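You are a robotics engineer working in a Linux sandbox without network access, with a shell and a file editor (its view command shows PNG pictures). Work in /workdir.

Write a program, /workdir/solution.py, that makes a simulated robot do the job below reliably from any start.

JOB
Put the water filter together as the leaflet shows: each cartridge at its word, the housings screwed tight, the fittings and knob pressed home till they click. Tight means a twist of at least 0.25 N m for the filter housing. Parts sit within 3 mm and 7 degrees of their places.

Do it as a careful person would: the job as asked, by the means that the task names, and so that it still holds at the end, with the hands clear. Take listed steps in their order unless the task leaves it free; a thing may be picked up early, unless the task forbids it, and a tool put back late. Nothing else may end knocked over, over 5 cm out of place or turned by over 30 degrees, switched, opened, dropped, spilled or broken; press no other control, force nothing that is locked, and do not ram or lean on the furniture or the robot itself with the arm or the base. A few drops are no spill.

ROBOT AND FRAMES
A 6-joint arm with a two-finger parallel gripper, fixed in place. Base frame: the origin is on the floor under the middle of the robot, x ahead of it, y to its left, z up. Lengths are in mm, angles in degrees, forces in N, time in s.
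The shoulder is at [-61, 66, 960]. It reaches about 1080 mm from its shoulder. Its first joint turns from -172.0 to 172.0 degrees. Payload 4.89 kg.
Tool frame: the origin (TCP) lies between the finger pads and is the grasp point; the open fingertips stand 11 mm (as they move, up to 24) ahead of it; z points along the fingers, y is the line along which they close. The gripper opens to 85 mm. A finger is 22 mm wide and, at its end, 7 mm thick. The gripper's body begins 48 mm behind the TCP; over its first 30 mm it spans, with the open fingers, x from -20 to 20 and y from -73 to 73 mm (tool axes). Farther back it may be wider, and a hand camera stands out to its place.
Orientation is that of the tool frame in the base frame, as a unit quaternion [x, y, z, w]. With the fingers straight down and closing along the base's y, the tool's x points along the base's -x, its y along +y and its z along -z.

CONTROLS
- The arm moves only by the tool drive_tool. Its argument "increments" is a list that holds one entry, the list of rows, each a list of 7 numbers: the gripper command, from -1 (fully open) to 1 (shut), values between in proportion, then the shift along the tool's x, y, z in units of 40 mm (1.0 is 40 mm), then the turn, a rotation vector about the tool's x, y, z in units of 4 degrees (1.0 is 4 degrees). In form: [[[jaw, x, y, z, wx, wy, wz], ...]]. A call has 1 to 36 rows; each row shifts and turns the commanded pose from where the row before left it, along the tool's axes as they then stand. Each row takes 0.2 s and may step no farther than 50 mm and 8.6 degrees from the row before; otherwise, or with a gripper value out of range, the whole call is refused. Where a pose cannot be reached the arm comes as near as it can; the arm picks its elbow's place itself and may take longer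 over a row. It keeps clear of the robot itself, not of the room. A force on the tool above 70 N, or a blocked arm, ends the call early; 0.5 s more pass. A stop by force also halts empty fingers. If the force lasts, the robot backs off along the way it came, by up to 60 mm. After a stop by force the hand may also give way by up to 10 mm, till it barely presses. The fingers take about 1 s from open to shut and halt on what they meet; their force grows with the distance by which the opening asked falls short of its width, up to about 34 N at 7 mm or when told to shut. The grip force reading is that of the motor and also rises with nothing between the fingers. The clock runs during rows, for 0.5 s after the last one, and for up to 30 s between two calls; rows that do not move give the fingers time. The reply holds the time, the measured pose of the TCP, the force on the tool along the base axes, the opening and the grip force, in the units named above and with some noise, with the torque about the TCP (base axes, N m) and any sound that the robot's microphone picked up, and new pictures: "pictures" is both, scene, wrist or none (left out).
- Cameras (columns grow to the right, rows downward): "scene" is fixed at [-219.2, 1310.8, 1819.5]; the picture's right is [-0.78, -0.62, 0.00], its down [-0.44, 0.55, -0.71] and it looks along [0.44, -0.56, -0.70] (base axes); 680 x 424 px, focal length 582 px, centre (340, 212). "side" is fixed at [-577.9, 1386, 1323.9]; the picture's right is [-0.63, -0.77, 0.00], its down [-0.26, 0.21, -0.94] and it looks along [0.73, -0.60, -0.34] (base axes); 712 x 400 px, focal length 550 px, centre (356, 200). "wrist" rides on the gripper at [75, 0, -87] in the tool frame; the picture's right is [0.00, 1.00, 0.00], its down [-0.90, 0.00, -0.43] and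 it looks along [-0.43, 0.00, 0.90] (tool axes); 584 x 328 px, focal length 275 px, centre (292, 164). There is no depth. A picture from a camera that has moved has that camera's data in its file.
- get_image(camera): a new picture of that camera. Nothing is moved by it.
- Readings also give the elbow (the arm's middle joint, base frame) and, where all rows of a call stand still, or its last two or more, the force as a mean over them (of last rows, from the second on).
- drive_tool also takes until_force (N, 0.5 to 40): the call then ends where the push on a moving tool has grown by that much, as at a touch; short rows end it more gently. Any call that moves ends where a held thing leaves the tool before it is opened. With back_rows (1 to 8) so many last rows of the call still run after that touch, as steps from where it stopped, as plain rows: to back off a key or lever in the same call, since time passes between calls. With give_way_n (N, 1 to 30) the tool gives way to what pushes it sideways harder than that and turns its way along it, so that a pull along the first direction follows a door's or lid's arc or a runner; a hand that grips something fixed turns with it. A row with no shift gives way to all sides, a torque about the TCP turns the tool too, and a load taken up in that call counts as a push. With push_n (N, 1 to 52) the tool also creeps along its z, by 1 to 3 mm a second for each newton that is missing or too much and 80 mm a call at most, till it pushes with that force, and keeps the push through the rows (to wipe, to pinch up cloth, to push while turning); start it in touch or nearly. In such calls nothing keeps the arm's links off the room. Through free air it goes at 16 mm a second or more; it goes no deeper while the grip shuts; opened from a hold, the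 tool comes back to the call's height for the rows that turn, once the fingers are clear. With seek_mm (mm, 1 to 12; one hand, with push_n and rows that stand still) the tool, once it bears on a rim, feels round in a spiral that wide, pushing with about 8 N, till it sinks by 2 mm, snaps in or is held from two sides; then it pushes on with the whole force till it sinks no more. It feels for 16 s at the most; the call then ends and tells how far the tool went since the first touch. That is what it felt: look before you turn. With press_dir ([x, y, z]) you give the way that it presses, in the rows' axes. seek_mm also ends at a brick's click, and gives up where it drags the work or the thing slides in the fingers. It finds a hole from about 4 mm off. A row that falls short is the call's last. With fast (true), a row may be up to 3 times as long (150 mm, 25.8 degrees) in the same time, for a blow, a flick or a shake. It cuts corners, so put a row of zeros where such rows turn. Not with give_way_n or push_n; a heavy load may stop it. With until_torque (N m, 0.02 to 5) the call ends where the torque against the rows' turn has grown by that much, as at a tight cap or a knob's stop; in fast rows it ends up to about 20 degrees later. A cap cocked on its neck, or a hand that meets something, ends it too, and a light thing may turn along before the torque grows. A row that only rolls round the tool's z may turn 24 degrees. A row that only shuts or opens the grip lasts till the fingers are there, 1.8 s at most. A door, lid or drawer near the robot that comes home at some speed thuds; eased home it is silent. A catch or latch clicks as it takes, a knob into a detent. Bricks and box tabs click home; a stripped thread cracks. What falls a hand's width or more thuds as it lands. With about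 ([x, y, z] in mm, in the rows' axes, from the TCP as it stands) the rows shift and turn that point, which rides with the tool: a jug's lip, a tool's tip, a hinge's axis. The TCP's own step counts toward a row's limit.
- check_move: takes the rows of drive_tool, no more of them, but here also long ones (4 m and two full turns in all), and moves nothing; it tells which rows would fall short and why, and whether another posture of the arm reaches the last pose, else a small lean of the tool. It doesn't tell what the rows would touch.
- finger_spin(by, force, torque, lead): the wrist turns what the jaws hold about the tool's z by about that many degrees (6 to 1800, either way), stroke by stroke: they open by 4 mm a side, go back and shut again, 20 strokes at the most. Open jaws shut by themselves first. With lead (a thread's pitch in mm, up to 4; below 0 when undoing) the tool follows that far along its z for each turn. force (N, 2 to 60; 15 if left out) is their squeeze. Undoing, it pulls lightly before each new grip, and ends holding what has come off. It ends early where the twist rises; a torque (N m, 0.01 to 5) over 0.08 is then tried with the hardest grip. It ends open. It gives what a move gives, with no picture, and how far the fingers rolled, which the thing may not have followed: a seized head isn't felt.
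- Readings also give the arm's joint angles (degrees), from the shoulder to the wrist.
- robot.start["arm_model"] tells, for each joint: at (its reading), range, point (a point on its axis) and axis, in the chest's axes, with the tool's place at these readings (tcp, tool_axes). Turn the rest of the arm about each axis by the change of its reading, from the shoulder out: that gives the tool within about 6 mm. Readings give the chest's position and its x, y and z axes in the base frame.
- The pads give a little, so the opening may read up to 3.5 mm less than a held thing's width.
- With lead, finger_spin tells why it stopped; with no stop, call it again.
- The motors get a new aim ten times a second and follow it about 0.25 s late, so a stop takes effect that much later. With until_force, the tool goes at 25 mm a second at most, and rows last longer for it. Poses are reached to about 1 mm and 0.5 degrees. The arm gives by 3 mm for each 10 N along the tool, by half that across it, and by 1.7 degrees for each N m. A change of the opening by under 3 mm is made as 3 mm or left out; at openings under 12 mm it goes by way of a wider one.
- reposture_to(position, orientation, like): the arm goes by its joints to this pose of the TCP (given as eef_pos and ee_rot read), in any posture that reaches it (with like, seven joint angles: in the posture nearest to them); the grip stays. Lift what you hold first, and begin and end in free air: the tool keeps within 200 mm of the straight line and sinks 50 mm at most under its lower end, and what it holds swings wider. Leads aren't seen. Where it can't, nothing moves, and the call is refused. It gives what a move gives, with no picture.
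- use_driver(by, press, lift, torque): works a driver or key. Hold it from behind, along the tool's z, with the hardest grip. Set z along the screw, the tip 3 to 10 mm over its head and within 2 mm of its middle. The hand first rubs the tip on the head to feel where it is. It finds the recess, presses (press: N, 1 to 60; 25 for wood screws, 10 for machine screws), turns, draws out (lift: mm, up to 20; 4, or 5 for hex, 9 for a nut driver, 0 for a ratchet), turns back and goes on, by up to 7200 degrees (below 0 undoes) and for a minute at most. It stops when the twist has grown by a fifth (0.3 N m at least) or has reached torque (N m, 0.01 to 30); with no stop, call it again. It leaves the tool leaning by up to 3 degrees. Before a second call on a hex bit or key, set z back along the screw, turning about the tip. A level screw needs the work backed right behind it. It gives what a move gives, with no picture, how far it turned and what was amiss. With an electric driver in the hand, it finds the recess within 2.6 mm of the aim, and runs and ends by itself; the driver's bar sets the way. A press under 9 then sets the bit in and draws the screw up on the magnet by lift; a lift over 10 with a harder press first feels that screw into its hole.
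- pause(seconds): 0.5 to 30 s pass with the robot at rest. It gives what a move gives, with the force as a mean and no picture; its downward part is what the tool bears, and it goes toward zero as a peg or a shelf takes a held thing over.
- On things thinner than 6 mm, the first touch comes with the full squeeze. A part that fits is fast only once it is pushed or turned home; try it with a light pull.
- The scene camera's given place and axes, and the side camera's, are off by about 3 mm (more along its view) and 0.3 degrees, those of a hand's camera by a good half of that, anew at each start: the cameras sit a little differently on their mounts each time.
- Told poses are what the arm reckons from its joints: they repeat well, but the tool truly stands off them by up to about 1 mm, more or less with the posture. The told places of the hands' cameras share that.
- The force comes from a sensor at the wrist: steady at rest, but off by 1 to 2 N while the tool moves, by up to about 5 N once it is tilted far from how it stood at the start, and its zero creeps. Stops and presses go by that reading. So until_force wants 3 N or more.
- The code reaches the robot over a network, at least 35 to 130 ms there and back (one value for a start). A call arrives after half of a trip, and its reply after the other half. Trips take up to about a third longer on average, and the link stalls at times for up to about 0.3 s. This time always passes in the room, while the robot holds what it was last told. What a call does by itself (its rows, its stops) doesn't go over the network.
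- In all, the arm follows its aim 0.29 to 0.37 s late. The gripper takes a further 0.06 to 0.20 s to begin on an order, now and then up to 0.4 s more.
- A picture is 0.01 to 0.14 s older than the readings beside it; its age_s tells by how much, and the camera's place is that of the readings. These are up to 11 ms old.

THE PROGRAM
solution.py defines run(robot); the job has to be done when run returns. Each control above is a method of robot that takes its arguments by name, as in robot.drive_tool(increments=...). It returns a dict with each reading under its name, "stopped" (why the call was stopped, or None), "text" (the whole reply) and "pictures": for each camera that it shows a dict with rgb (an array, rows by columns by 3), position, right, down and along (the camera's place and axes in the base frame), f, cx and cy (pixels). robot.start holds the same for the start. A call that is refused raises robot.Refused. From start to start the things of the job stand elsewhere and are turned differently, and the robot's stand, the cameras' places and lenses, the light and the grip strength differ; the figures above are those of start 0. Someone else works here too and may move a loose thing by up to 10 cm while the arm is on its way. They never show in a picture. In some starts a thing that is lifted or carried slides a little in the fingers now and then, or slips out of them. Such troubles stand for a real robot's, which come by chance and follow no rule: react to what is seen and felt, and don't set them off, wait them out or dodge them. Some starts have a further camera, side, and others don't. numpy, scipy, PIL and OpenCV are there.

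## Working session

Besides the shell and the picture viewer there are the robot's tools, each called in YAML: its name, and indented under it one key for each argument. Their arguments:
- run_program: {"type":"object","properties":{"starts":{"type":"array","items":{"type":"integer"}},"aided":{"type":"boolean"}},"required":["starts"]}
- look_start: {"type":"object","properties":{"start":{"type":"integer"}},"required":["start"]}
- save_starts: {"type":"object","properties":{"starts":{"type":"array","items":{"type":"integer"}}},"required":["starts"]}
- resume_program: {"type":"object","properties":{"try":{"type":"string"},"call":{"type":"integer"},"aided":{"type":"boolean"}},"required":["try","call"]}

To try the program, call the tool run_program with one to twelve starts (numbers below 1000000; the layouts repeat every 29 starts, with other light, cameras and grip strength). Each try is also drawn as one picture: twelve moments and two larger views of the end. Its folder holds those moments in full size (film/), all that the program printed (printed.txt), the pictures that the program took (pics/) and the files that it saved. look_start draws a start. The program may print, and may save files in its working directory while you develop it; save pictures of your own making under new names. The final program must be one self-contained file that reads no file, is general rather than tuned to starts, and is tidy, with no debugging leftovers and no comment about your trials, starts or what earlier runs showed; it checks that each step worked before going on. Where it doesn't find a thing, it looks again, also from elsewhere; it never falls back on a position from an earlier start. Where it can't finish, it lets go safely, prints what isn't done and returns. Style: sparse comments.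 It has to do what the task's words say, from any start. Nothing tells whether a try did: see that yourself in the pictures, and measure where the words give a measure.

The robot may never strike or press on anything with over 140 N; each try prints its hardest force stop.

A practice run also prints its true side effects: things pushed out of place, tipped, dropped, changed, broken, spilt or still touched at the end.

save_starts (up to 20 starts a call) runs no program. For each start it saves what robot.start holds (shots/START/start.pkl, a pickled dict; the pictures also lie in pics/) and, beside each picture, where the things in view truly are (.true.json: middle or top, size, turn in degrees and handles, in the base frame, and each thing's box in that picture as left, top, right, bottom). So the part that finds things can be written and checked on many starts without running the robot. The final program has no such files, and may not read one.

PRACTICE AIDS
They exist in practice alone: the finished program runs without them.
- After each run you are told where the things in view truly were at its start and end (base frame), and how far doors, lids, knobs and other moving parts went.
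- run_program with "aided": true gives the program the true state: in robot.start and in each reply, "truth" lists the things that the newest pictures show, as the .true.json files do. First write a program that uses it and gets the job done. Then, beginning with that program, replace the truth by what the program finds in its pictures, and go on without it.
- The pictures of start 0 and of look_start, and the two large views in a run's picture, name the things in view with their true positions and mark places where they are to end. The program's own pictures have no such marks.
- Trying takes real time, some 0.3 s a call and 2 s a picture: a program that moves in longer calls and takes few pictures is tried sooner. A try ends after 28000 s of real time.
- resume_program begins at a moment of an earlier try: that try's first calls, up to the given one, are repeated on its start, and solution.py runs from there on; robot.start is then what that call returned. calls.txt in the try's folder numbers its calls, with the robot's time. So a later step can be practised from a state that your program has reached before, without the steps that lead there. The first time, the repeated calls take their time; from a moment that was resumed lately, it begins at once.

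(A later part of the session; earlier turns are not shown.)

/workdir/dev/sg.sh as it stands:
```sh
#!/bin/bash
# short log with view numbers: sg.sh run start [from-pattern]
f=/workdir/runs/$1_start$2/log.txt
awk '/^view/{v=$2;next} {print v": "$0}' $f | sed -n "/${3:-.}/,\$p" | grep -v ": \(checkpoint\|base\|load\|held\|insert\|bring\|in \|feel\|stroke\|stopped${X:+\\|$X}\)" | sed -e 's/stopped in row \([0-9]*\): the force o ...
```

```bash
cd /workdir; cat src/j_job.py
```

```text
# ---------------------------------------------------------------- the job

SEARCH = ((0, 0), (3, 0), (-3, 0), (0, 2.8), (0, -2.8), (0, 0), (6, 0), (-6, 0), (9, 0), (-9, 0))
TIGHT_TWIST = .3


def pinch(kind, held):
    """The point of the tool's frame about which a held part can pivot between the pads."""
    points = apply(held, kind.points)
    between_pads = points[(np.abs(points[:, 0]) < 11.5) & (np.abs(points[:, 2] - 4) < 20.5)]
    if not len(between_pads):
        return 14 * Z
    spread = np.abs(between_pads[:, 1])
    return between_pads[spread > spread.max() - 1].mean(0) * [1, 0, 1]


def sight_load(kind, held, view):
    """A held part's pose in the tool's frame, as a view shows it; it may have slid between the pads."""
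    closing, pivot = view.tool[:3, 1], apply(view.tool, pinch(kind, held))
    ray = unit(pivot - view.eye)
    cross = np.cross(ray, closing)
    firm = weights(np.column_stack([ray, closing, cross]), (60, 20, 4), (4e3, 2e4, 4e3))

    def fitted(T):
        T = fit(kind.solid, T, [view], (2.5, 2, 1.5, 1.5), prior=(T, pivot, firm))
        share, length = match(kind.solid, T, view)
        return share * min(length, 40) / 40, T

    share, T = fitted(view.tool @ held)
    # A slide along the line of sight doesn't show, so it is taken to be downward.
    way = unit(Z - closing * closing[2])
    way = way if abs(way @ cross) > .45 else cross
    pads = frame(np.column_stack([way, np.cross(closing, way), closing]), pivot)
    turns, play = (np.arange(-20, 21, 1.), (-3, -1.5, 0, 1.5, 3)) if kind.radius > 27 else ((0,), (0,))
    moves, options = slides(pads, np.arange(-14, 14.1, .8), play, turns), []
    for twist in (0, -8, 8, -14, 14, -20, 20) if kind in (LINK, ELBOW) and share < .45 else (0,):
        start = nudge(view.tool @ held, np.r_[0, 0, 0, np.radians(twist) * (view.tool @ held)[:3, 2]], pivot)
        options.append(fitted(fitted(scan(kind.solid, start, [view], moves))[1]))
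    slid_share, slid = max(options, key=lambda option: option[0])
    note('load', kind.name, round(share, 2), delta(view.tool @ held, T, view.tool), 'slid', round(slid_share, 2), delta(view.tool @ held, slid, view.tool), 'SLID' * (slid_share > max(1.2 * share + .04, .25)))  #dbg
    if slid_share > max(1.2 * share + .04, .25):
        T = slid
    elif share < .15:
        return held
    return inv(view.tool) @ T


def leanings(T):
    """Moves that turn a part a little about its stem and let it lean as far as a port allows."""
    x, y = (a.ravel() for a in np.mgrid[-7:7.1:.7, -7:7.1:.7])
    leans = Rotation.from_rotvec(np.column_stack([x, y, 0 * x])[np.hypot(x, y) < 7.3], degrees=True).as_matrix()
    pivot = T @ shift(0, 0, 8)
    return (pivot @ frame(leans)[:, None] @ spin(np.arange(-2, 2.1)) @ inv(pivot)).reshape(-1, 4, 4)


@functools.cache
def presses(kind):
    """Tool poses in a part's frame that bear on it from above."""
    if kind is SPOUT:
        corner = shift(11, 0, -tip_reach(8.8))
        grips = [(spin(way) @ frame(turn(Y, tilt) @ DOWN, (-1.5, 0, 32.1)) @ corner, 8.8, 0)
                 for way in (-30, -15, 0, 15, 30, 45, 60, 120, 150, 180) for tilt in (45, 52, 60)]
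        return Grips([grip for grip in grips if takes(kind.solid, moved(grip[0], 2 * Z), grip[1])], kind.turns)
    grips = fan(kind.points[:, 2].max() * Z, Y, -Z, 50.5 if kind is SEAL else 0, (.5,), tilts=(0,))
    return Grips([(S @ G, *rest) for S in spin(np.arange(0, 180, 15)) for G, *rest in grips], kind.turns)


class Job(Bench):
    def __init__(self, robot):
        super().__init__(robot)
        self.steps, self.extent = leaflet_steps(), None

    def misfit(self, part, site):
        """How a part stands off its site: sideways, upward, tilted and turned."""
        T = inv(self.base.T @ site.home) @ part.T
        repeat = 360 if part.kind.marked else part.kind.repeat
        turned = wrap(heading(T[:3, 0]) * 360 / repeat) * repeat / 360 if repeat else 0
        return np.hypot(*T[:2, 3]), T[2, 3], angle(T[:3, 2], Z), turned

    def sits(self, part, site):
        aside, above, tilt, turned = self.misfit(part, site)
        high = {SEAL: 19, HOUSING: 3.5}.get(part.kind, 4.5 if part.kind in CARTRIDGES else 8)
        return (aside < 4 and above < high and tilt < (20 if part.kind is SEAL else 10)
                and abs(turned) < (20 if part.kind is SPOUT else 4.5))

    def on_base(self, part):
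        x, y, z = apply(inv(self.base.T) @ part.T, part.kind.points).T
        return np.any((np.abs(x) < 142) & (np.abs(y) < 64) & (z > DECK - 3))

    def planner(self, part, *without):
        return Planner(self.space(part, *without), part, self.extent)

    def fail(self, pose):
        self.failures.append(pose)
        raise Changed

    def shut_in(self, part):
        """Whether a far part would be out of reach over what is fitted by the time that its turn comes."""
        if np.linalg.norm((part.place - HUB)[:2]) < 900:
            return False
        sites = [site for step in self.steps for site in step]
        last = max(i for i, site in enumerate(sites) if site.kind is part.kind)
        things = [thing for thing in self.things() if not thing.kind.fans]
        things += [Thing(site.kind, self.base.T @ site.home) for site in sites[:last]]
        space = Space(self.frame, stamped(self.strange, self.frame, things))
        return Holds(space, part.kind.grips, part.T, PICK).costs.min() > 16

    def hinders(self, part, site):
        """Whether a part has to be laid on free bench before a site's turn goes on."""
        wanted = [other for other in self.loose if other.kind is site.kind]
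        leans = not part.rests and not part.laid and (not wanted or any(part.meets(other, -6) for other in wanted))
        if part.kind is site.kind:
            return leans and not part.site
        return leans or self.on_base(part)

    def covers(self, part, site):
        foot = np.hypot(*site.kind.points[site.kind.points[:, 2] < 13, :2].T).max()
        points = apply(inv(self.base.T) @ part.T, part.kind.points)
        over = np.linalg.norm(points[:, :2] - site.home[:2, 3], axis=1) < foot + 1
        return part.kind.fans and np.any(over & (points[:, 2] > DECK - 3))

    def clear_away(self, part):
        """An action that takes a part to free bench, or rolls it towards a place where it can be taken; or None."""
        planner = self.planner(part)
        move = planner.rescue()
        if not (move and move.firm) and part.rolls < 3 and (stroke := planner.roll()):
            return functools.partial(self.roll, part, *stroke)
        return move and functools.partial(self.carry, part, move)

    def choose(self, site):
        """The next thing to do for a site, or None."""
        for part in self.loose:
            if part.kind.fans and (self.hinders(part, site) or self.shut_in(part)):
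                if action := self.clear_away(part):
                    return action
        if not any(part.kind is site.kind for part in self.loose) and not self.seek(site.kind):
            raise Stuck(f'no {site.kind.name} was found')
        covering = {part for part in self.loose if self.covers(part, site)}
        parts = [part for part in self.loose if part.kind is site.kind and covering <= {part}]
        parts.sort(key=lambda part: (
            not self.on_base(part), np.linalg.norm(part.place - apply(self.base.T, site.home[:3, 3]))))
        for part in parts:
            if move := self.planner(part).home(site, self.base.T):
                return functools.partial(self.carry, part, move, site)
        for part in parts:
            if not part.laid and (move := self.planner(part).rescue()) and move.firm:
                return functools.partial(self.carry, part, move)
        for part, other in itertools.product(parts, self.loose):
            gap = np.linalg.norm(other.place - part.place) - other.kind.radius - part.kind.radius
            if other is not part and other.kind.fans and gap < 70:
                freed = self.planner(part, other)
                if freed.home(site, self.base.T) or not part.laid and freed.aside():
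                    if action := self.clear_away(other):
                        return action
        return next(filter(None, (self.clear_away(part) for part in parts if not part.laid)), None)

    def sight_loose(self, part, views):
        """Refit a part to views on the way to it, and give up the plan if it isn't where it was."""
        planned = Thing(part.kind, part.T)
        if part.site is None:
            self.confirm(part, views)
        else:
            self.still_seated(part, part.site, views[-1])
        if part.kind.marked and (T := read_dial(part.T, views[-1])) is not None:
            part.T = T
        if part.strayed and part.kind in CARTRIDGES and label_is_low(part.T, views[-1], screens(self.things(), part)):
            note('END FOR END')  #dbg
            part.T = part.T @ part.kind.end_for_end
        if np.linalg.norm(part.place - planned.place) > 4 or apart(part.T, planned.T) > 7:
            raise Changed

    def roll(self, part, pose, way):
        """Roll a part over the bench under the shut fingertips."""
        arm, offset = self.arm, pose[:3, 3] - part.place
        view = self.travel(self.space(), backed(pose, 60), 0)
        if view is None:
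            self.fail(pose)
        self.sight_loose(part, [view])
        for stroke in range(ROLLS):
            touch = frame(pose[:3, :3], part.place + offset + stroke * way)
            arm.line(moved(touch, 9 * Z), 8)
            arm.line(moved(touch, -5 * Z), 2, loaded=True, until_force=4)
            note('roll', part.kind.name, way, np.round(arm.pose[:3, 3] - touch[:3, 3], 1), arm.stopped, arm.force)  #dbg
            end = moved(arm.aim, 2 * way)
            arm.follow([*between(arm.aim, end, 2.5), end, end, *between(end, moved(end, 12 * Z), 3)], loaded=True)
        arm.line(backed(arm.aim, 60), 12)
        part.rolls += 1
        self.lose(part, part.place + ROLLS * way)

    def pick(self, part, move):
        """Grip a part; its pose in the tool's frame."""
        arm, kind = self.arm, part.kind
        space, near = self.space(), standoff(kind, move.hold, move.width)
        views = []
        for back in (near + 60, near):
            pose = backed(part.T @ move.hold, back)
            if back > near and not space.free(pose, move.gape, SNUG)[0]:
                continue
            if views:
                arm.line(pose, 20, look=True)
            views.append(self.view() if views else self.travel(space, pose, move.gape))
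            if views[-1] is None:
                self.fail(part.T @ move.hold)
            self.sight_loose(part, views[-1:] if part.rests else views)
        pose = part.T @ move.hold
        arm.line(pose, 5, until_force=6)
        short = np.linalg.norm(arm.pose[:3, 3] - pose[:3, 3])
        if short < 3.5:
            if arm.stopped:
                arm.line(moved(arm.aim, 1.2 * Z))
            arm.grip(0, look=True, loaded=True)
        note('pick', kind.name, 'short', round(short, 1), arm.stopped, 'opening', arm.opening, move.width, 'F', arm.force)  #dbg
        if short >= 3.5 or not -4.5 < arm.opening - move.width < 3.5:
            arm.grip(move.gape)
            arm.line(backed(arm.aim, near), 10)
            self.failures.append(pose)
            self.lose(part, part.place)
        view, held, part.site = self.view(), inv(arm.pose) @ part.T, None
        part.doubts = 0
        held[1, 3] = inv(move.hold)[1, 3]
        T = view.tool @ held
        prior = level(T, apply(view.tool, 14 * Z), max(part.slack, .1))
        prior[2][:] += weights(np.eye(3), (5, 5, 5), (3e3, 3e3, 3e3))
        others = screens(self.things(part), part)
        seen = fit(kind.solid, T, [view], (3, 2.5, 2, 1.5, 1.5), others, prior)
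        share = support(Thing(kind, seen), [view], others)
        note('held', round(share, 2), delta(T, seen, view.tool))  #dbg
        return inv(view.tool) @ seen if share > .25 else held

    def carrying(self, part, width):
        """Make sure that the part is still in the hand."""
        arm = self.arm
        if arm.opening < width - 4.5 or 'left the tool' in (arm.stopped or ''):
            note('dropped', arm.stopped, arm.opening, arm.heard)  #dbg
            near, part.laid, self.disturbed = arm.pose[:3, 3], False, True
            arm.grip(max(width + 10, 30))
            self.lose(part, near)

    def bring(self, part, held, width, target):
        """Carry the part to the pose target; a view from there, or None if there is no way."""
        space, pose = self.space(part), target @ inv(held)
        path = space.way(self.arm.aim, pose, width, apply(held, part.kind.solid.skin(7)))
        if path is None or not space.free(pose, width, TIGHT)[0]:
            return None
        arrived = self.arm.follow(path, look=True)
        self.carrying(part, width)
        note('bring', arrived, len(path), self.arm.stopped, self.arm.opening)  #dbg
        return self.view() if arrived else None

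    def lower(self, pose, width, part):
        """Go down to a pose, or till something is touched."""
        arm = self.arm
        slow = moved(pose, 18 * Z)
        steps = [*between(arm.aim, slow, 5)] if arm.aim[2, 3] > slow[2, 3] else []
        arm.follow(steps + [*between(steps[-1] if steps else arm.aim, pose, 2.2)], loaded=True, until_force=5.5)
        self.carrying(part, width)

    def let_go(self, part, held):
        """Open, draw back, and take a view of the part."""
        arm = self.arm
        width = arm.opening + 6.5
        arm.grip(width, loaded=True)
        near = standoff(part.kind, inv(held), width)
        far = backed(arm.aim, near + 50)
        steps = [arm.aim, *between(arm.aim, backed(arm.aim, near), 9)]
        if self.space(part).free(far, width, SNUG)[0]:
            steps += [*between(steps[-1], far, 25)]
        arm.follow(steps, look=True)
        return self.view()

    def lay(self, part, held, width, target):
        """Put a held part down on the bench."""
        view = self.bring(part, held, width, moved(target, 15 * Z))
        if view:
            held = sight_load(part.kind, held, view)
            self.lower(moved(target, -2 * Z) @ inv(held), width, part)
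        else:
            self.lower(moved(self.arm.aim, (TABLE - self.arm.aim[2, 3]) * Z), width, part)
        part.T = self.arm.pose @ held
        part.T = moved(part.T, (target[2, 3] - part.T[2, 3]) * Z * bool(view))
        view = self.let_go(part, held)
        resting, part.doubts, part.laid = at_rest(part, self.frame), 0, True
        if not resting:
            self.lose(part, part.place)
        part.T, part.slack = resting.T, resting.slack
        self.confirm(part, [view])

    def enter(self, part, width, home, drop):
        """Lower a held part towards the tool pose home, feeling its way down a chamfer. Whether it went in."""
        arm, free = self.arm, self.arm.force
        for _ in range(5):
            self.lower(moved(home, (drop - 3.5) * Z), width, part)
            height = arm.pose[2, 3] - home[2, 3]
            if height < drop + 3.5:
                note('in', round(height, 1), arm.stopped, arm.force - free, arm.heard)  #dbg
                return True
            arm.follow([moved(arm.aim, -3.2 * Z)] * 3, loaded=True)
            push, sunk = (arm.force - free) * [1, 1, 0], height - (arm.pose[2, 3] - home[2, 3])
            note('feel', round(height, 1), 'sunk', round(sunk, 1), arm.force - free)  #dbg
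            if np.linalg.norm(push) < 2 and sunk < 1:
                break
            home = moved(home, unit(push) * min(np.linalg.norm(push) / 3, 1.1))
            arm.line(moved(home, (height - sunk - 1) * Z), loaded=True)
        return False

    def insert(self, part, held, move, site):
        """Bring a held part down into its site. Its pose in the hand then, and what kept it out, if anything."""
        arm, kind, width = self.arm, part.kind, move.width
        local, spot = inv(self.base.T) @ move.target, site.home[:3, 3]
        view = self.bring(part, held, width, moved(move.target, (site.mouth + 14) * Z))
        if view is None:
            return held, 'no room'
        for along, aside in SEARCH:
            held = sight_load(kind, held, view)
            base = self.sight_base(view, spot, [(kind.solid, view.tool @ held)])
            if base is None:
                return held, 'base moved'
            home = base @ local @ inv(held)
            if not self.space(part).free(moved(home, (site.drop + 3) * Z), width + 5, TIGHT, 0)[0]:
                return held, 'no room'
            sideways = unit(home[:3, 1] * [1, 1, 0])
            home = moved(home, aside * sideways + along * np.cross(sideways, Z))
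            note('insert', kind.name, along, aside)  #dbg
            arm.line(moved(home, (site.mouth + 6) * Z), 10)
            if self.enter(part, width, home, site.drop):
                return held, None
            lift = max(home[2, 3] + site.mouth + 9 - arm.aim[2, 3], 7)
            arm.line(moved(arm.aim, lift * Z), 6, look=True, loaded=True)
            view = self.view()
        return held, 'blocked'

    def sight_seated(self, part, site, views):
        """Refit a part that should be in its site; whether it shows there."""
        kind, others = part.kind, screens(self.things(part), part)
        base = self.sight_base(views[-1], site.home[:3, 3], [(kind.solid, part.T)])
        base = self.base.T if base is None else base
        T = frame(turn(Z, heading(part.T[:3, 0])), apply(base, site.home[:3, 3]))
        if kind is SPOUT:
            starts = [(S, leanings(S)) for S in moved(T, Z) @ spin(np.arange(-16, 17, 4))]
        else:
            lifts = moved(np.eye(4), np.outer(np.arange(-1, min(site.mouth, 18), .7), Z))
            starts = [(S, lifts) for S in T @ spin(np.arange(-18, 19, 6) if kind is ELBOW else [0])]
        firm = weights(np.eye(3), (40, 40, 40 if kind is SPOUT else 3), (1e4, 1e4, 30))
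        fits = []
        for T, moves in starts:
            T = scan(kind.solid, T, views, moves, others)
            T = fit(kind.solid, T, views, (3, 2.5, 2, 1.5, 1.5), others, (T, T[:3, 3], firm))
            fits.append((support(Thing(kind, T), views, others), T))
        share, T = max(fits, key=lambda option: option[0])
        if kind.marked and (dial := read_dial(T, views[-1])) is not None:
            T = dial
        note('seated', kind.name, round(share, 2), len(views), np.round(self.misfit(Thing(kind, self.base.T @ inv(base) @ T), site), 1))  #dbg
        if share < .23:
            return False
        part.T, part.slack, part.site = self.base.T @ inv(base) @ T, 1, site
        return True

    def check_seated(self, part, site, view):
        """Make sure that a part stands in its site. One view doesn't tell the spout's lean from its turn."""
        if part.kind is not SPOUT and self.sight_seated(part, site, [view]):
            return
        views = [view] * (part.kind is SPOUT) + self.look_round(part.place, 170 + part.kind.radius)
        if not views or not self.sight_seated(part, site, views):
            self.lose(part, part.place)

    def still_seated(self, part, site, view):
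        """Refit a part that was seen in its site, and look again if it no longer shows there."""
        if part.kind is SPOUT:
            before = self.base.T
            self.sight_base(view, site.home[:3, 3], [(SPOUT.solid, part.T)])
            part.T = self.base.T @ inv(before) @ part.T
            shown = support(part, [view], screens(self.things(), part), 3) > .2
        else:
            shown = self.sight_seated(part, site, [view])
        if not shown and not part.doubts:
            part.doubts = 1
            self.check_seated(part, site, view)
            raise Changed

    def push(self, pose, forces):
        """Bear down from about a pose, harder each time, till something clicks. Whether it did."""
        arm = self.arm
        arm.heard.clear()
        for force in forces:
            arm.line(moved(pose, -(force / 2.4 + 6) * Z), 1.5, loaded=True, until_force=force)
            note('press', force, np.round(arm.pose[:3, 3] - pose[:3, 3], 1), arm.stopped, arm.force, arm.heard)  #dbg
            if arm.heard:
                return 'pop' not in arm.heard[-1]
        return False

    def carry(self, part, move, site=None):
        note('CARRY', part.kind.name, self.local(part.T), 'to', self.local(move.target), 'seated' if move.seated else 'aside', 'cost', round(move.cost, 1), 'gape', move.gape, 'tilts', np.round([angle((T @ move.hold)[:3, 2], -Z) for T in (part.T, move.target)]))  #dbg
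        held = self.pick(part, move)
        origin = self.arm.pose @ held
        if not move.seated:
            self.lay(part, held, move.width, move.target)
            return
        held, hitch = self.insert(part, held, move, site)
        if not hitch:
            part.T = self.arm.pose @ held
            part.T = moved(part.T, -self.misfit(part, site)[1] * Z)
            self.check_seated(part, site, self.let_go(part, held))
            return
        note('HITCH', hitch)  #dbg
        self.failures.append(move.target @ move.hold)
        self.disturbed = self.disturbed or hitch != 'no room'
        self.lay(part, held, move.width, origin)
        if hitch == 'blocked' and part.strayed and part.kind in (HOUSING, KNOB):
            # The two ends of these look alike, so one that has fallen may be the wrong way round.
            part.T = part.T @ part.kind.end_for_end

    def press(self, part, site, forces):
        """Bear on a part from above; whether it clicked or, for a seal, was felt to lie on the deck.

        The spout is held by its tube and set straight first.
        """
        arm, kind, grips = self.arm, part.kind, presses(part.kind)
        spare, turned = (12, self.misfit(part, site)[3]) if kind is SPOUT else (0, 0)
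        space, home = self.space(part), self.base.T @ site.home
        tiers = [(margins, spare, dislike) for margins, _, dislike in PLACE]
        holds = Holds(space, grips, home @ spin(turned), tiers)
        costs = holds.costs + .1 * effort(arm.aim, holds.poses)
        if turned:
            costs += Holds(space, grips, home, tiers).costs
        if not np.isfinite(costs.min()):
            raise Stuck(f'there is no room to press the {kind.name}')
        pose, width = holds.poses[costs.argmin()], grips.widths[0]
        view = self.travel(self.space(), backed(pose, 65), width + spare)
        if view is None:
            self.fail(pose)
        self.still_seated(part, site, view)
        if not self.sits(part, site):
            raise Changed
        pose, home = self.base.T @ site.home @ inv(home) @ pose, self.base.T @ site.home
        lift = (max(self.misfit(part, site)[1], 0) + 5) * Z
        if kind is SPOUT:
            along_pads = unit(np.cross(pose[:3, 1], Z))
            lean = along_pads * (along_pads @ (apply(part.T, 38 * Z) - apply(home, 38 * Z)))
            arm.line(moved(pose, lift + lean), 5, until_force=6)
            arm.grip(0, loaded=True)
            pose, part.T = home @ spin(-turned) @ inv(home) @ pose, home
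        arm.line(moved(pose, lift), 20, loaded=kind is SPOUT)
        felt = self.push(pose, forces) or kind is SEAL and arm.pose[2, 3] - pose[2, 3] < 3.4
        above = moved(pose, lift)
        arm.follow([width + spare, *between(arm.aim, above, 6), *between(above, backed(above, 60), 12)], look=True)
        self.check_seated(part, site, self.view())
        return felt

    def screw(self, part, site):
        """Turn a housing down its neck, stroke by stroke, till it is tight."""
        arm, width = self.arm, HOUSING.grips.widths[0]

        def pose(turned):
            top = apply(self.base.T @ site.home, (97.5 - 21 + tip_reach(width) - min(turned / 180, 6)) * Z)
            return frame(turn(Z, Posture(frame(DOWN, top)).angles[0] + 160) @ DOWN, top)

        def stroke(degrees, step, **options):
            rows = max(int(np.ceil(abs(degrees) / step)), 1)
            arm.follow([*(arm.aim @ spin(np.arange(1, rows + 1) * degrees / rows))], **options)

        view = self.travel(self.space(), backed(pose(0), 40), width + 14)
        if view is None:
            raise Changed
        self.still_seated(part, site, view)
        if not self.sits(part, site):
            raise Changed
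        turned, tight = 0, False
        while not tight and turned < 1600:
            arm.line(pose(turned), 5, until_force=8)
            arm.follow([0, backed(arm.aim, -1.2)], loaded=True)
            zero, start = arm.moment[2], Posture(arm.pose).angles[3]
            if abs(arm.opening - width) > 4:
                break
            quick = np.clip(900 - turned, 0, 320)
            if quick:
                stroke(quick, 23, loaded=True, until_torque=.16)
            if not arm.stopped and quick < 320:
                stroke(320 - quick, 4, loaded=True, until_torque=TIGHT_TWIST)
            tight = bool(arm.stopped)
            if tight:
                note('stopped', arm.stopped, round(start - Posture(arm.pose).angles[3]), round(arm.moment[2] - zero, 2), arm.force, arm.heard)  #dbg
                for _ in range(12):
                    if arm.moment[2] - zero > TIGHT_TWIST + .04 or Posture(arm.aim).angles[3] < -166:
                        break
                    stroke(3, 3, loaded=True)
                tight = arm.moment[2] - zero > TIGHT_TWIST
            done = start - Posture(arm.pose).angles[3]
            turned += done
            note('stroke', round(turned), round(arm.moment[2] - zero, 2), arm.force, arm.opening, arm.heard)  #dbg
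            arm.grip(width + 11, loaded=True)
            if not tight:
                stroke(-done, 23)
        arm.grip(width + 11)
        arm.line(backed(arm.aim, 70), 15, look=True)
        site.home = moved(site.home, -6 * Z)
        self.check_seated(part, site, self.view())
        if not tight:
            site.home = moved(site.home, 6 * Z)
        return tight

    def finish(self, part, site):
        """Whether a part that sits in its site is now home."""
        if part.kind is HOUSING:
            return self.screw(part, site)
        if part.kind is SEAL and (self.misfit(part, site)[1] > 2.5 or self.misfit(part, site)[2] > 5):
            if self.press(part, site, (7,)) and self.sits(part, site):
                return True
        elif part.kind is LINK:
            self.press(part, site, (34,))
        elif part.kind is not SEAL and part.kind not in CARTRIDGES and not site.clicked:
            site.clicked = self.press(part, site, (26, 34, 40))
            site.presses += 1
            if not site.clicked and site.presses < 3:
                return False
        _, above, tilt, turned = self.misfit(part, site)
        return above < 3 and tilt < 7 and abs(turned) < 6

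    def work_on(self, sites):
        """One move or one finishing touch for a step's open sites. False if there is none to make."""
        if self.disturbed:
            self.review()
        for site in sites:
            for part in self.loose:
                if part.kind is site.kind and self.sits(part, site):
                    if self.finish(part, site):
                        self.loose.remove(part)
                        self.fitted.append(site)
                        note('DONE', site.kind.name, self.arm.reply['t'])  #dbg
                        checkpoint(self)  #dbg
                    return True
        for site in sites:
            if action := self.choose(site):
                action()
                return True
        return False

    def do_step(self, step):
        standstills = 0
        for _ in range(10 * len(step) + 6):
            sites = [site for site in step if site not in self.fitted]
            if not sites:
                return
            if self.arm.reply['t'] > LIMIT: raise Stuck('time')  #dbg
            with contextlib.suppress(Changed):
                if not self.work_on(sites):
                    standstills += 1
                    if standstills > 2:
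                        raise Stuck(f'the {sites[0].kind.name} lies where it cannot be gripped')
                    self.failures.clear()
                    self.disturbed = True
        if any(site not in self.fitted for site in step):
            raise Stuck(f'the {sites[0].kind.name} did not go home')

    def assemble(self):
        if self.base is not None: self.survey = lambda: None  #dbg
        self.survey()
        checkpoint(self)  #dbg
        if STOP_AFTER_SURVEY: return  #dbg
        self.extent = footing(self.things())
        for step in self.steps:
            self.do_step(step)

    def withdraw(self):
        """Set down whatever is still in the hand, and lift the hand clear."""
        arm = self.arm
        if arm.jaws == 0 and arm.opening > 3:
            arm.line(moved(arm.aim, (TABLE - arm.aim[2, 3]) * Z), 4, loaded=True, until_force=5)
            arm.grip(arm.opening + 10)
        arm.line(moved(arm.aim, max(TABLE + 260 - arm.aim[2, 3], 20) * Z), 25)


def run(robot):
    job = Job(robot)
    restore(job)  #dbg
    try:
        job.assemble()
    except (Stuck, robot.Refused, ValueError) as reason:
        print('Stopped:', reason)
    job.withdraw()
    left = [site.kind.name for step in job.steps for site in step if site not in job.fitted]
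    print('Not done: ' + ', '.join(left) if left else 'The water filter is assembled.')
```

```bash
cd /workdir; cat src/i_bench.py
```

```text
# ---------------------------------------------------------------- keeping track of the bench

class Changed(Exception):
    """Things are not as they were taken to be, so the step has to be planned anew."""


class Stuck(Exception):
    """The job can't go on."""


KIT = [(HOUSING, 3), *((kind, 1) for kind in CARTRIDGES[::-1]), (SEAL, 3), (LINK, 2), (ELBOW, 1), (STOPPER, 1),
       (GAUGE, 1), (KNOB, 1), (SPOUT, 1)]
TOUR = ((420, 150), (420, -70), (240, -80), (240, 170), (60, 170), (60, -80), (-110, -70), (-110, 150), (-290, 130),
        (-290, -60))
AREA = np.array([(-420, -290), (480, 370)])


def weights(axes, shifts, turns):
    """A fit's 6 x 6 prior weight from weights along and about three axes."""
    return linalg.block_diag(axes @ np.diag(shifts) @ axes.T, axes @ np.diag(turns) @ axes.T)


class Bench:
    """Knows where things are, and moves the hand about to look at them."""

    def __init__(self, robot):
        self.arm, self.error = Arm(robot), np.eye(4)
        self.base, self.loose, self.fitted, self.failures = None, [], [], []
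        self.frame, self.strange, self.cover, self.disturbed = None, None, 0, False

    def things(self, *without):
        fitted = [Thing(site.kind, self.base.T @ site.home) for site in self.fitted]
        return [thing for thing in [self.base, *self.loose, *fitted] if thing not in without]

    def space(self, *without):
        heights = stamped(np.maximum(self.strange, self.cover), self.frame, self.things(*without))
        return Space(self.frame, heights, self.failures)

    def view(self):
        view = self.arm.view()
        view.correct(self.error)
        note('view', len(PICS), np.round(view.tool[:3, 3]), self.arm.reply['t'])  #dbg
        PICS.append(0)  #dbg
        return view

    def travel(self, space, T, width):
        """Bring the empty hand to pose T with that opening, and take a view. None if there is no way."""
        arm = self.arm
        path = space.way(arm.aim, T, min(width, arm.opening))
        if path is None:
            return None
        jaws = [width] if abs(width - arm.jaws) > 1 else []
        if not arm.follow(jaws + path if width < arm.opening else path + jaws, look=True):
            note('travel cut', arm.reply['text'], T, arm.pose)  #dbg
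            self.failures.append(T)
            arm.line(moved(arm.aim, 30 * Z), 15)
            return None
        return self.view()

    def look_at(self, target, distance, space=None, facing=None, tilt=0):
        """A view of a point, if possible with the camera's side of the hand facing that way."""
        space, width = space or self.space(), max(self.arm.opening, 50)
        for reach in (distance, distance + 50, distance + 120):
            poses, tilts = lookouts(self.arm.mount, target, reach)
            cost = effort(self.arm.aim, poses) + .35 * np.abs(tilts - tilt)
            if facing is not None:
                cost += .15 * angle(poses[:, :3, 0] * [1, 1, 0], facing)
            order = np.argsort(cost)[:300]
            for index in order[space.free(poses[order], width, WIDE)][:3]:
                view = self.travel(space, poses[index], width)
                if view:
                    return view
        return None

    def look_round(self, target, distance):
        """Views of a point from two sides."""
        space = self.space()
        first = self.look_at(target, distance, space, tilt=15)
        aside = self.arm.aim[:3, 1] * [1, 1, 0] * distance / 3
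        second = self.look_at(target + aside, distance, space) or self.look_at(target - aside, distance, space)
        return [view for view in (first, second) if view]

    def tour(self, stops, space):
        views = [self.look_at(apply(self.frame, (x, y, 0)), 370, space, -self.frame[:3, 1]) for x, y in stops]
        return [view for view in views if view]

    def first_sight(self):
        """The base's pose from the first pictures, or from views to either side."""
        arm = self.arm
        pictures = arm.robot.start['pictures']
        T = find_base([self.view()]) if 'wrist' in pictures else None
        if T is None:
            T = find_base([View(picture) for name, picture in pictures.items() if name != 'wrist'])
        slew = Posture(arm.aim).angles[0]
        if slew < -100:
            arm.line(nudge(arm.aim, np.radians([0, 0, 0, 0, 0, -100 - slew]), HUB))
        start = moved(arm.aim, max(TABLE + 350 - arm.aim[2, 3], 0) * Z)
        for degrees in (90, 180, -90, 0):
            if T is None:
                arm.line(start @ spin(degrees), look=True)
                T = find_base([self.view()])
        if T is None:
            raise Stuck('the filter base was not found')
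        return T

    def survey(self):
        """Look over the whole bench, calibrate the hand camera on the base, and find the kit."""
        T = self.frame = self.first_sight()
        self.base, self.strange = Thing(BASE, T), first_heights(T)
        self.cover = first_cover(T, self.arm.aim)
        space = self.space()
        views = self.tour(TOUR, space)
        T = fit(BASE.solid, T, views, (10, 10, 8, 6, 4), prior=level(T))
        close = [self.look_at(apply(T, 30 * Z), 280, space, side * T[:3, 0], 20) for side in (-1, 1)]
        views += [view for view in close if view]
        T = fit(BASE.solid, T, views, (8, 8, 6, 6, 5, 4, 4, 3, 3, 2, 2, 1.5, 1.5), prior=level(T), camera=True)
        self.error, self.frame, self.base = views[0].error, T, Thing(BASE, T)
        self.loose = find_leaflet(views, T)
        chart = Chart(views[:], T, *AREA)
        for kind, count in [(BLOCK, 1), (RACK, 1), *KIT]:
            self.loose += chart.find(kind, kind.rests[:2], self.things(), count)
        note('survey', [(t.kind.name[:4], round(float(t.share), 2)) for t in self.loose])  #dbg
        views += [View(picture) for name, picture in self.arm.robot.start['pictures'].items() if name == 'scene']
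        self.strange = strange_heights(views, T, self.things(), False)
        self.take_stock(chart)
        self.strange = strange_heights(views, T, self.things(), all(self.count(kind) == count for kind, count in KIT))

    def review(self):
        """Look over the bench again, for a part that falls may knock others about."""
        note('REVIEW')  #dbg
        self.cover, self.disturbed = 60, False
        views = self.tour(TOUR, self.space())
        self.refind_base(views)
        for thing in self.loose:
            near, others = best_views(views, thing, 4), screens(self.things(), thing)
            if near and thing.kind.fans and not thing.site:
                thing.share = support(settle(thing, near, others, 2), near, others)
        note('shares', [(t.kind.name[:4], round(float(t.share), 2)) for t in self.loose if t.share < .48])  #dbg
        self.take_stock(Chart(views, self.frame, *AREA))

    def take_stock(self, chart):
        """Look closely at the parts that showed poorly, and search for those that are missing."""
        self.cover = 60
        for thing in [thing for thing in self.loose if thing.kind.fans and thing.share < .48]:
            self.loose.remove(thing)
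            self.admit(thing)
        for kind, count in KIT:
            if self.count(kind) < count:
                self.search(chart, kind, count - self.count(kind))
        self.cover = 0

    def count(self, kind):
        return sum(thing.kind is kind for thing in self.things())

    def admit(self, thing):
        """Look closely at what may be a thing, and take it up if it is one."""
        self.loose.append(thing)
        views = self.look_round(thing.place, 190 + thing.kind.radius)
        self.loose.remove(thing)
        if not views:
            return None
        others = screens(self.things(), thing)
        thing.slack = 3
        lengthwise = moved(np.eye(4), np.outer(np.arange(-.6, .6, .016) * thing.kind.radius, thing.T[:3, 2]))
        if thing.kind in CARTRIDGES and abs(thing.T[2, 2]) < .7:
            thing.T = scan(thing.kind.solid, settle(thing, views, others).T, views, lengthwise, others)

        def refined(start):
            return settle(settle(start, views, others), views, others, 2)

        def shown(fitted):
            return support(fitted, views, others) + .08 * fitted.rests

        fits = [refined(thing)]
        if shown(fits[0]) < .55:
            fits.append(max(map(refined, tipped(thing)), key=shown))
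        fits += [settle(rest, views, others, 2) for start in (thing, *fits) if (rest := at_rest(start, self.frame))]
        thing = max(fits, key=lambda fitted: shown(fitted) + .04 * (fitted is fits[0]))
        thing.slack, share = min(thing.slack, .2), support(thing, views, others)
        resting = thing.rests  #dbg
        note('admit', thing.kind.name, round(share, 2), bool(resting), self.local(thing.T))  #dbg
        if share < (.38 if thing.rests else .43) or any(thing.meets(other) for other in self.things()):
            return None
        self.loose.append(thing)
        thing.strayed = True
        return thing

    def search(self, chart, kind, count=1, mirages=()):
        """Find things of a kind in a chart, however they lie, but not where mirages of them are."""
        found, mirages = [], list(mirages)
        chart.blank([thing for thing in self.things() if thing.kind is kind])
        for rests, slack in ((kind.rests, .01), (odd_rests(kind), 3)):
            for thing in chart.find(kind, rests, self.things() + mirages, count + 1, enough=.27, slack=slack):
                if len(found) < count:
                    found += filter(None, [self.admit(thing)])
            if len(found) == count:
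                break
        return found

    def seek(self, kind, near=None, mirages=()):
        """Find a thing that has gone astray: near a point, else anywhere on the bench."""
        note('seek', kind.name, near)  #dbg
        self.cover = 100 if kind.radius > 40 else 45
        try:
            found = []
            if near is not None:
                centre = apply(inv(self.frame), near) * [1, 1, 0]
                views = self.look_round(apply(self.frame, centre), 340)
                low, high = np.clip([centre[:2] - 190, centre[:2] + 190], *AREA)
                found = self.search(Chart(views, self.frame, low, high), kind, 1, mirages) if views else []
            for offset in ((0, 0), (-45, 40)):
                if not found:
                    views = self.tour(np.add(TOUR, offset), self.space())
                    found = self.search(Chart(views, self.frame, *AREA), kind, 1, mirages)
            return found[0] if found else None
        finally:
            self.cover = 0

    def lose(self, thing, near):
        self.loose.remove(thing)
        found = self.seek(thing.kind, near, [thing] if thing.doubts > 2 else [])
        if found:
            found.doubts = thing.doubts + (np.linalg.norm(found.place - thing.place) < 6)
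            found.rolls, found.laid = thing.rolls, thing.laid and np.linalg.norm(found.place - thing.place) < 15
        raise Changed

    def confirm(self, thing, views):
        """Refit a thing to close views of it, and make sure that its neighbours are still in place."""
        others = screens(self.things(thing), thing)
        seen = settle(thing, views, others)
        share = support(seen, views[-1:], others)
        note('confirm', thing.kind.name, round(share, 2), np.round(seen.place - thing.place, 1), round(float(apart(seen.T, thing.T)), 1))  #dbg
        if share < .27 and thing.doubts < 2:
            self.lose(thing, thing.place)
        if share >= .27:
            thing.T = seen.T
        for other in self.loose:
            gap = np.linalg.norm(other.place - thing.place) - other.kind.radius
            if other is not thing and other.kind.fans and not other.doubts and gap < 130:
                share, length = match(other.kind.solid, other.T, views[-1], screens(self.things(), other, 150), 3)
                if length > 45 and share < .13:
                    note('neighbour', other.kind.name, round(share, 2), length)  #dbg
                    self.lose(other, other.place)

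    def sight_base(self, view, spot, others=()):
        """The base's pose as this view has it around a spot on it."""
        T = self.base.T
        others = [*others, *screens(self.things(), self.base, 0)]
        prior = T, apply(T, spot), weights(np.eye(3), (8, 8, 8), (3e6, 3e6, 2e5))
        seen = fit(BASE.solid, T, [view], (3.5, 3, 2.5, 2, 1.5, 1.5), others, prior)
        share, length = match(BASE.solid, seen, view, others, 1.5)
        note('base', round(share, 2), length, np.round(apply(inv(T) @ seen, spot) - spot, 1), round(float(heading((inv(T) @ seen)[:3, 0])), 2))  #dbg
        if length < 60 or length < 125 and .16 < share < .3:
            return T
        if share < .3:
            return None
        self.base.T = frame(turn(Z, heading(seen[:3, 0])), (*seen[:2, 3], TABLE))
        return seen

    def refind_base(self, views):
        T = find_base(views)
        T = self.base.T if T is None else T
        others = screens(self.things(), self.base, 0)
        self.base.T = fit(BASE.solid, T, views, (10, 8, 6, 4, 3, 2, 1.5), others, level(T))

    def local(self, T):  #dbg
        T = inv(self.base.T) @ T  #dbg
        return np.round(T[:3, 3], 1), 'tilt', round(float(angle(T[:3, 2], Z)), 1), 'yaw', round(float(heading(T[:3, 0] if abs(T[2, 2]) > .7 else T[:3, 2])), 1)  #dbg
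```

```bash
cd /workdir/dev; X=confirm ./sg.sh 030 304 "DONE, link" | tail -60 | cut -c1-200; echo; grep -n "elbow" ../runs/030_start304/log.txt | cut -c1-200 | head -50
```

```text
315:CARRY elbow (array([421.9,  75. ,   7.8]), 'tilt', 90.0, 'yaw', 170.0) to (array([-130.,  -42.,   28.]), 'tilt', 0.0, 'yaw', 135.0) seated cost 15.9 gape 51.0 tilts [30. 60.]
317:confirm elbow 0.85 [0.2 0.2 0. ] 0.1
319:confirm elbow 0.85 [-0.5  0.2  0. ] 0.0
320:pick elbow short 0.8 None opening 33.1 33 F [1.05 0.88 1.07]
325:load elbow 0.68 [0.1 0.1 0.1][-0.  -0.  -0.1] slid 0.68 [0.1 0.1 0.1][ 0.  -0.  -0.1] 
327:insert elbow 0 0
332:seated elbow 0.62 1 [  0.1   1.9   0.5 135.9]
333:CARRY elbow (array([-130. ,  -42. ,   29.9]), 'tilt', 0.5, 'yaw', 135.9) to (array([-130.,  -42.,   28.]), 'tilt', 0.0, 'yaw', -0.0) seated cost 5.6 gape 28.0 tilts [15. 15.]
336:seated elbow 0.58 1 [  0.    0.2   0.2 137.3]
339:seated elbow 0.62 1 [  0.    0.3   0.7 136.8]
340:pick elbow short 0.5 None opening 16.1 16 F [ 0.05 -0.15  0.49]
345:load elbow 0.86 [-0.  -0.1 -0. ][-0.1 -0.1 -0.4] slid 0.86 [-0.2 -0.1  0.2][-0.1 -0.2 -0.4] 
347:insert elbow 0 0
350:load elbow 0.86 [ 0. -0.  0.][-0.  -0.1  0. ] slid 0.86 [-0.1 -0.   0.2][-0.  -0.2  0. ] 
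352:insert elbow 3 0
355:load elbow 0.87 [-0. -0. -0.][-0. -0.  0.] slid 0.86 [ 0.1 -0.  -0.2][ 0.  -0.1  0.1] 
357:insert elbow -3 0
360:load elbow 0.88 [-0.  0. -0.][-0.  -0.1  0. ] slid 0.88 [-0.1  0.   0.2][-0.1 -0.1 -0. ] 
362:insert elbow 0 2.8
365:load elbow 0.89 [ 0. -0.  0.][0. 0. 0.] slid 0.89 [-0.1 -0.   0.2][ 0. -0.  0.] 
367:insert elbow 0 -2.8
370:load elbow 0.89 [-0.  0. -0.][-0.  -0.   0.1] slid 0.89 [-0.2  0.   0.2][-0.  -0.1  0. ] 
372:insert elbow 0 0
375:load elbow 0.87 [ 0. -0.  0.][-0. -0. -0.] slid 0.86 [-0.1 -0.   0.2][-0.  -0.1 -0. ] 
377:insert elbow 6 0
380:load elbow 0.86 [-0. -0. -0.][ 0.  -0.   0.1] slid 0.86 [ 0.1 -0.1 -0.2][ 0.  -0.   0.2] 
382:insert elbow -6 0
385:load elbow 0.89 [ 0. -0.  0.][-0. -0. -0.] slid 0.89 [-0.1  0.   0.2][-0.  -0.1 -0.1] 
387:insert elbow 9 0
390:load elbow 0.85 [-0. -0. -0.][-0. -0.  0.] slid 0.85 [ 0.1 -0.  -0.2][ 0.  -0.   0.1] 
392:insert elbow -9 0
398:load elbow 0.67 [0.  0.1 0. ][0.  0.  0.1] slid 0.65 [-0.1  0.1  0.3][-0. -0. -0.] 
400:seek elbow [ 650.96 -503.3   786.7 ]
405:admit elbow 0.41 False (array([-115. ,  -44.5,   26.4]), 'tilt', 13.1, 'yaw', -51.1)
408:admit elbow 0.17 False (array([-134.8,  -68.5,   31.1]), 'tilt', 77.5, 'yaw', 45.4)
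421:admit elbow 0.42 False (array([-113. ,  -46.9,   26.5]), 'tilt', 13.8, 'yaw', -52.1)
434:admit elbow 0.39 False (array([-115.6,  -51.7,   27.5]), 'tilt', 6.9, 'yaw', -41.3)
452:admit elbow 0.36 False (array([-118.8,  -45.6,   27.8]), 'tilt', 10.9, 'yaw', -47.3)
496:seek elbow None
509:admit elbow 0.4 False (array([-120.4,  -52.4,   26.6]), 'tilt', 1.9, 'yaw', -58.8)
522:admit elbow 0.34 False (array([-122.6,  -42.7,   30.4]), 'tilt', 16.2, 'yaw', -36.5)
```

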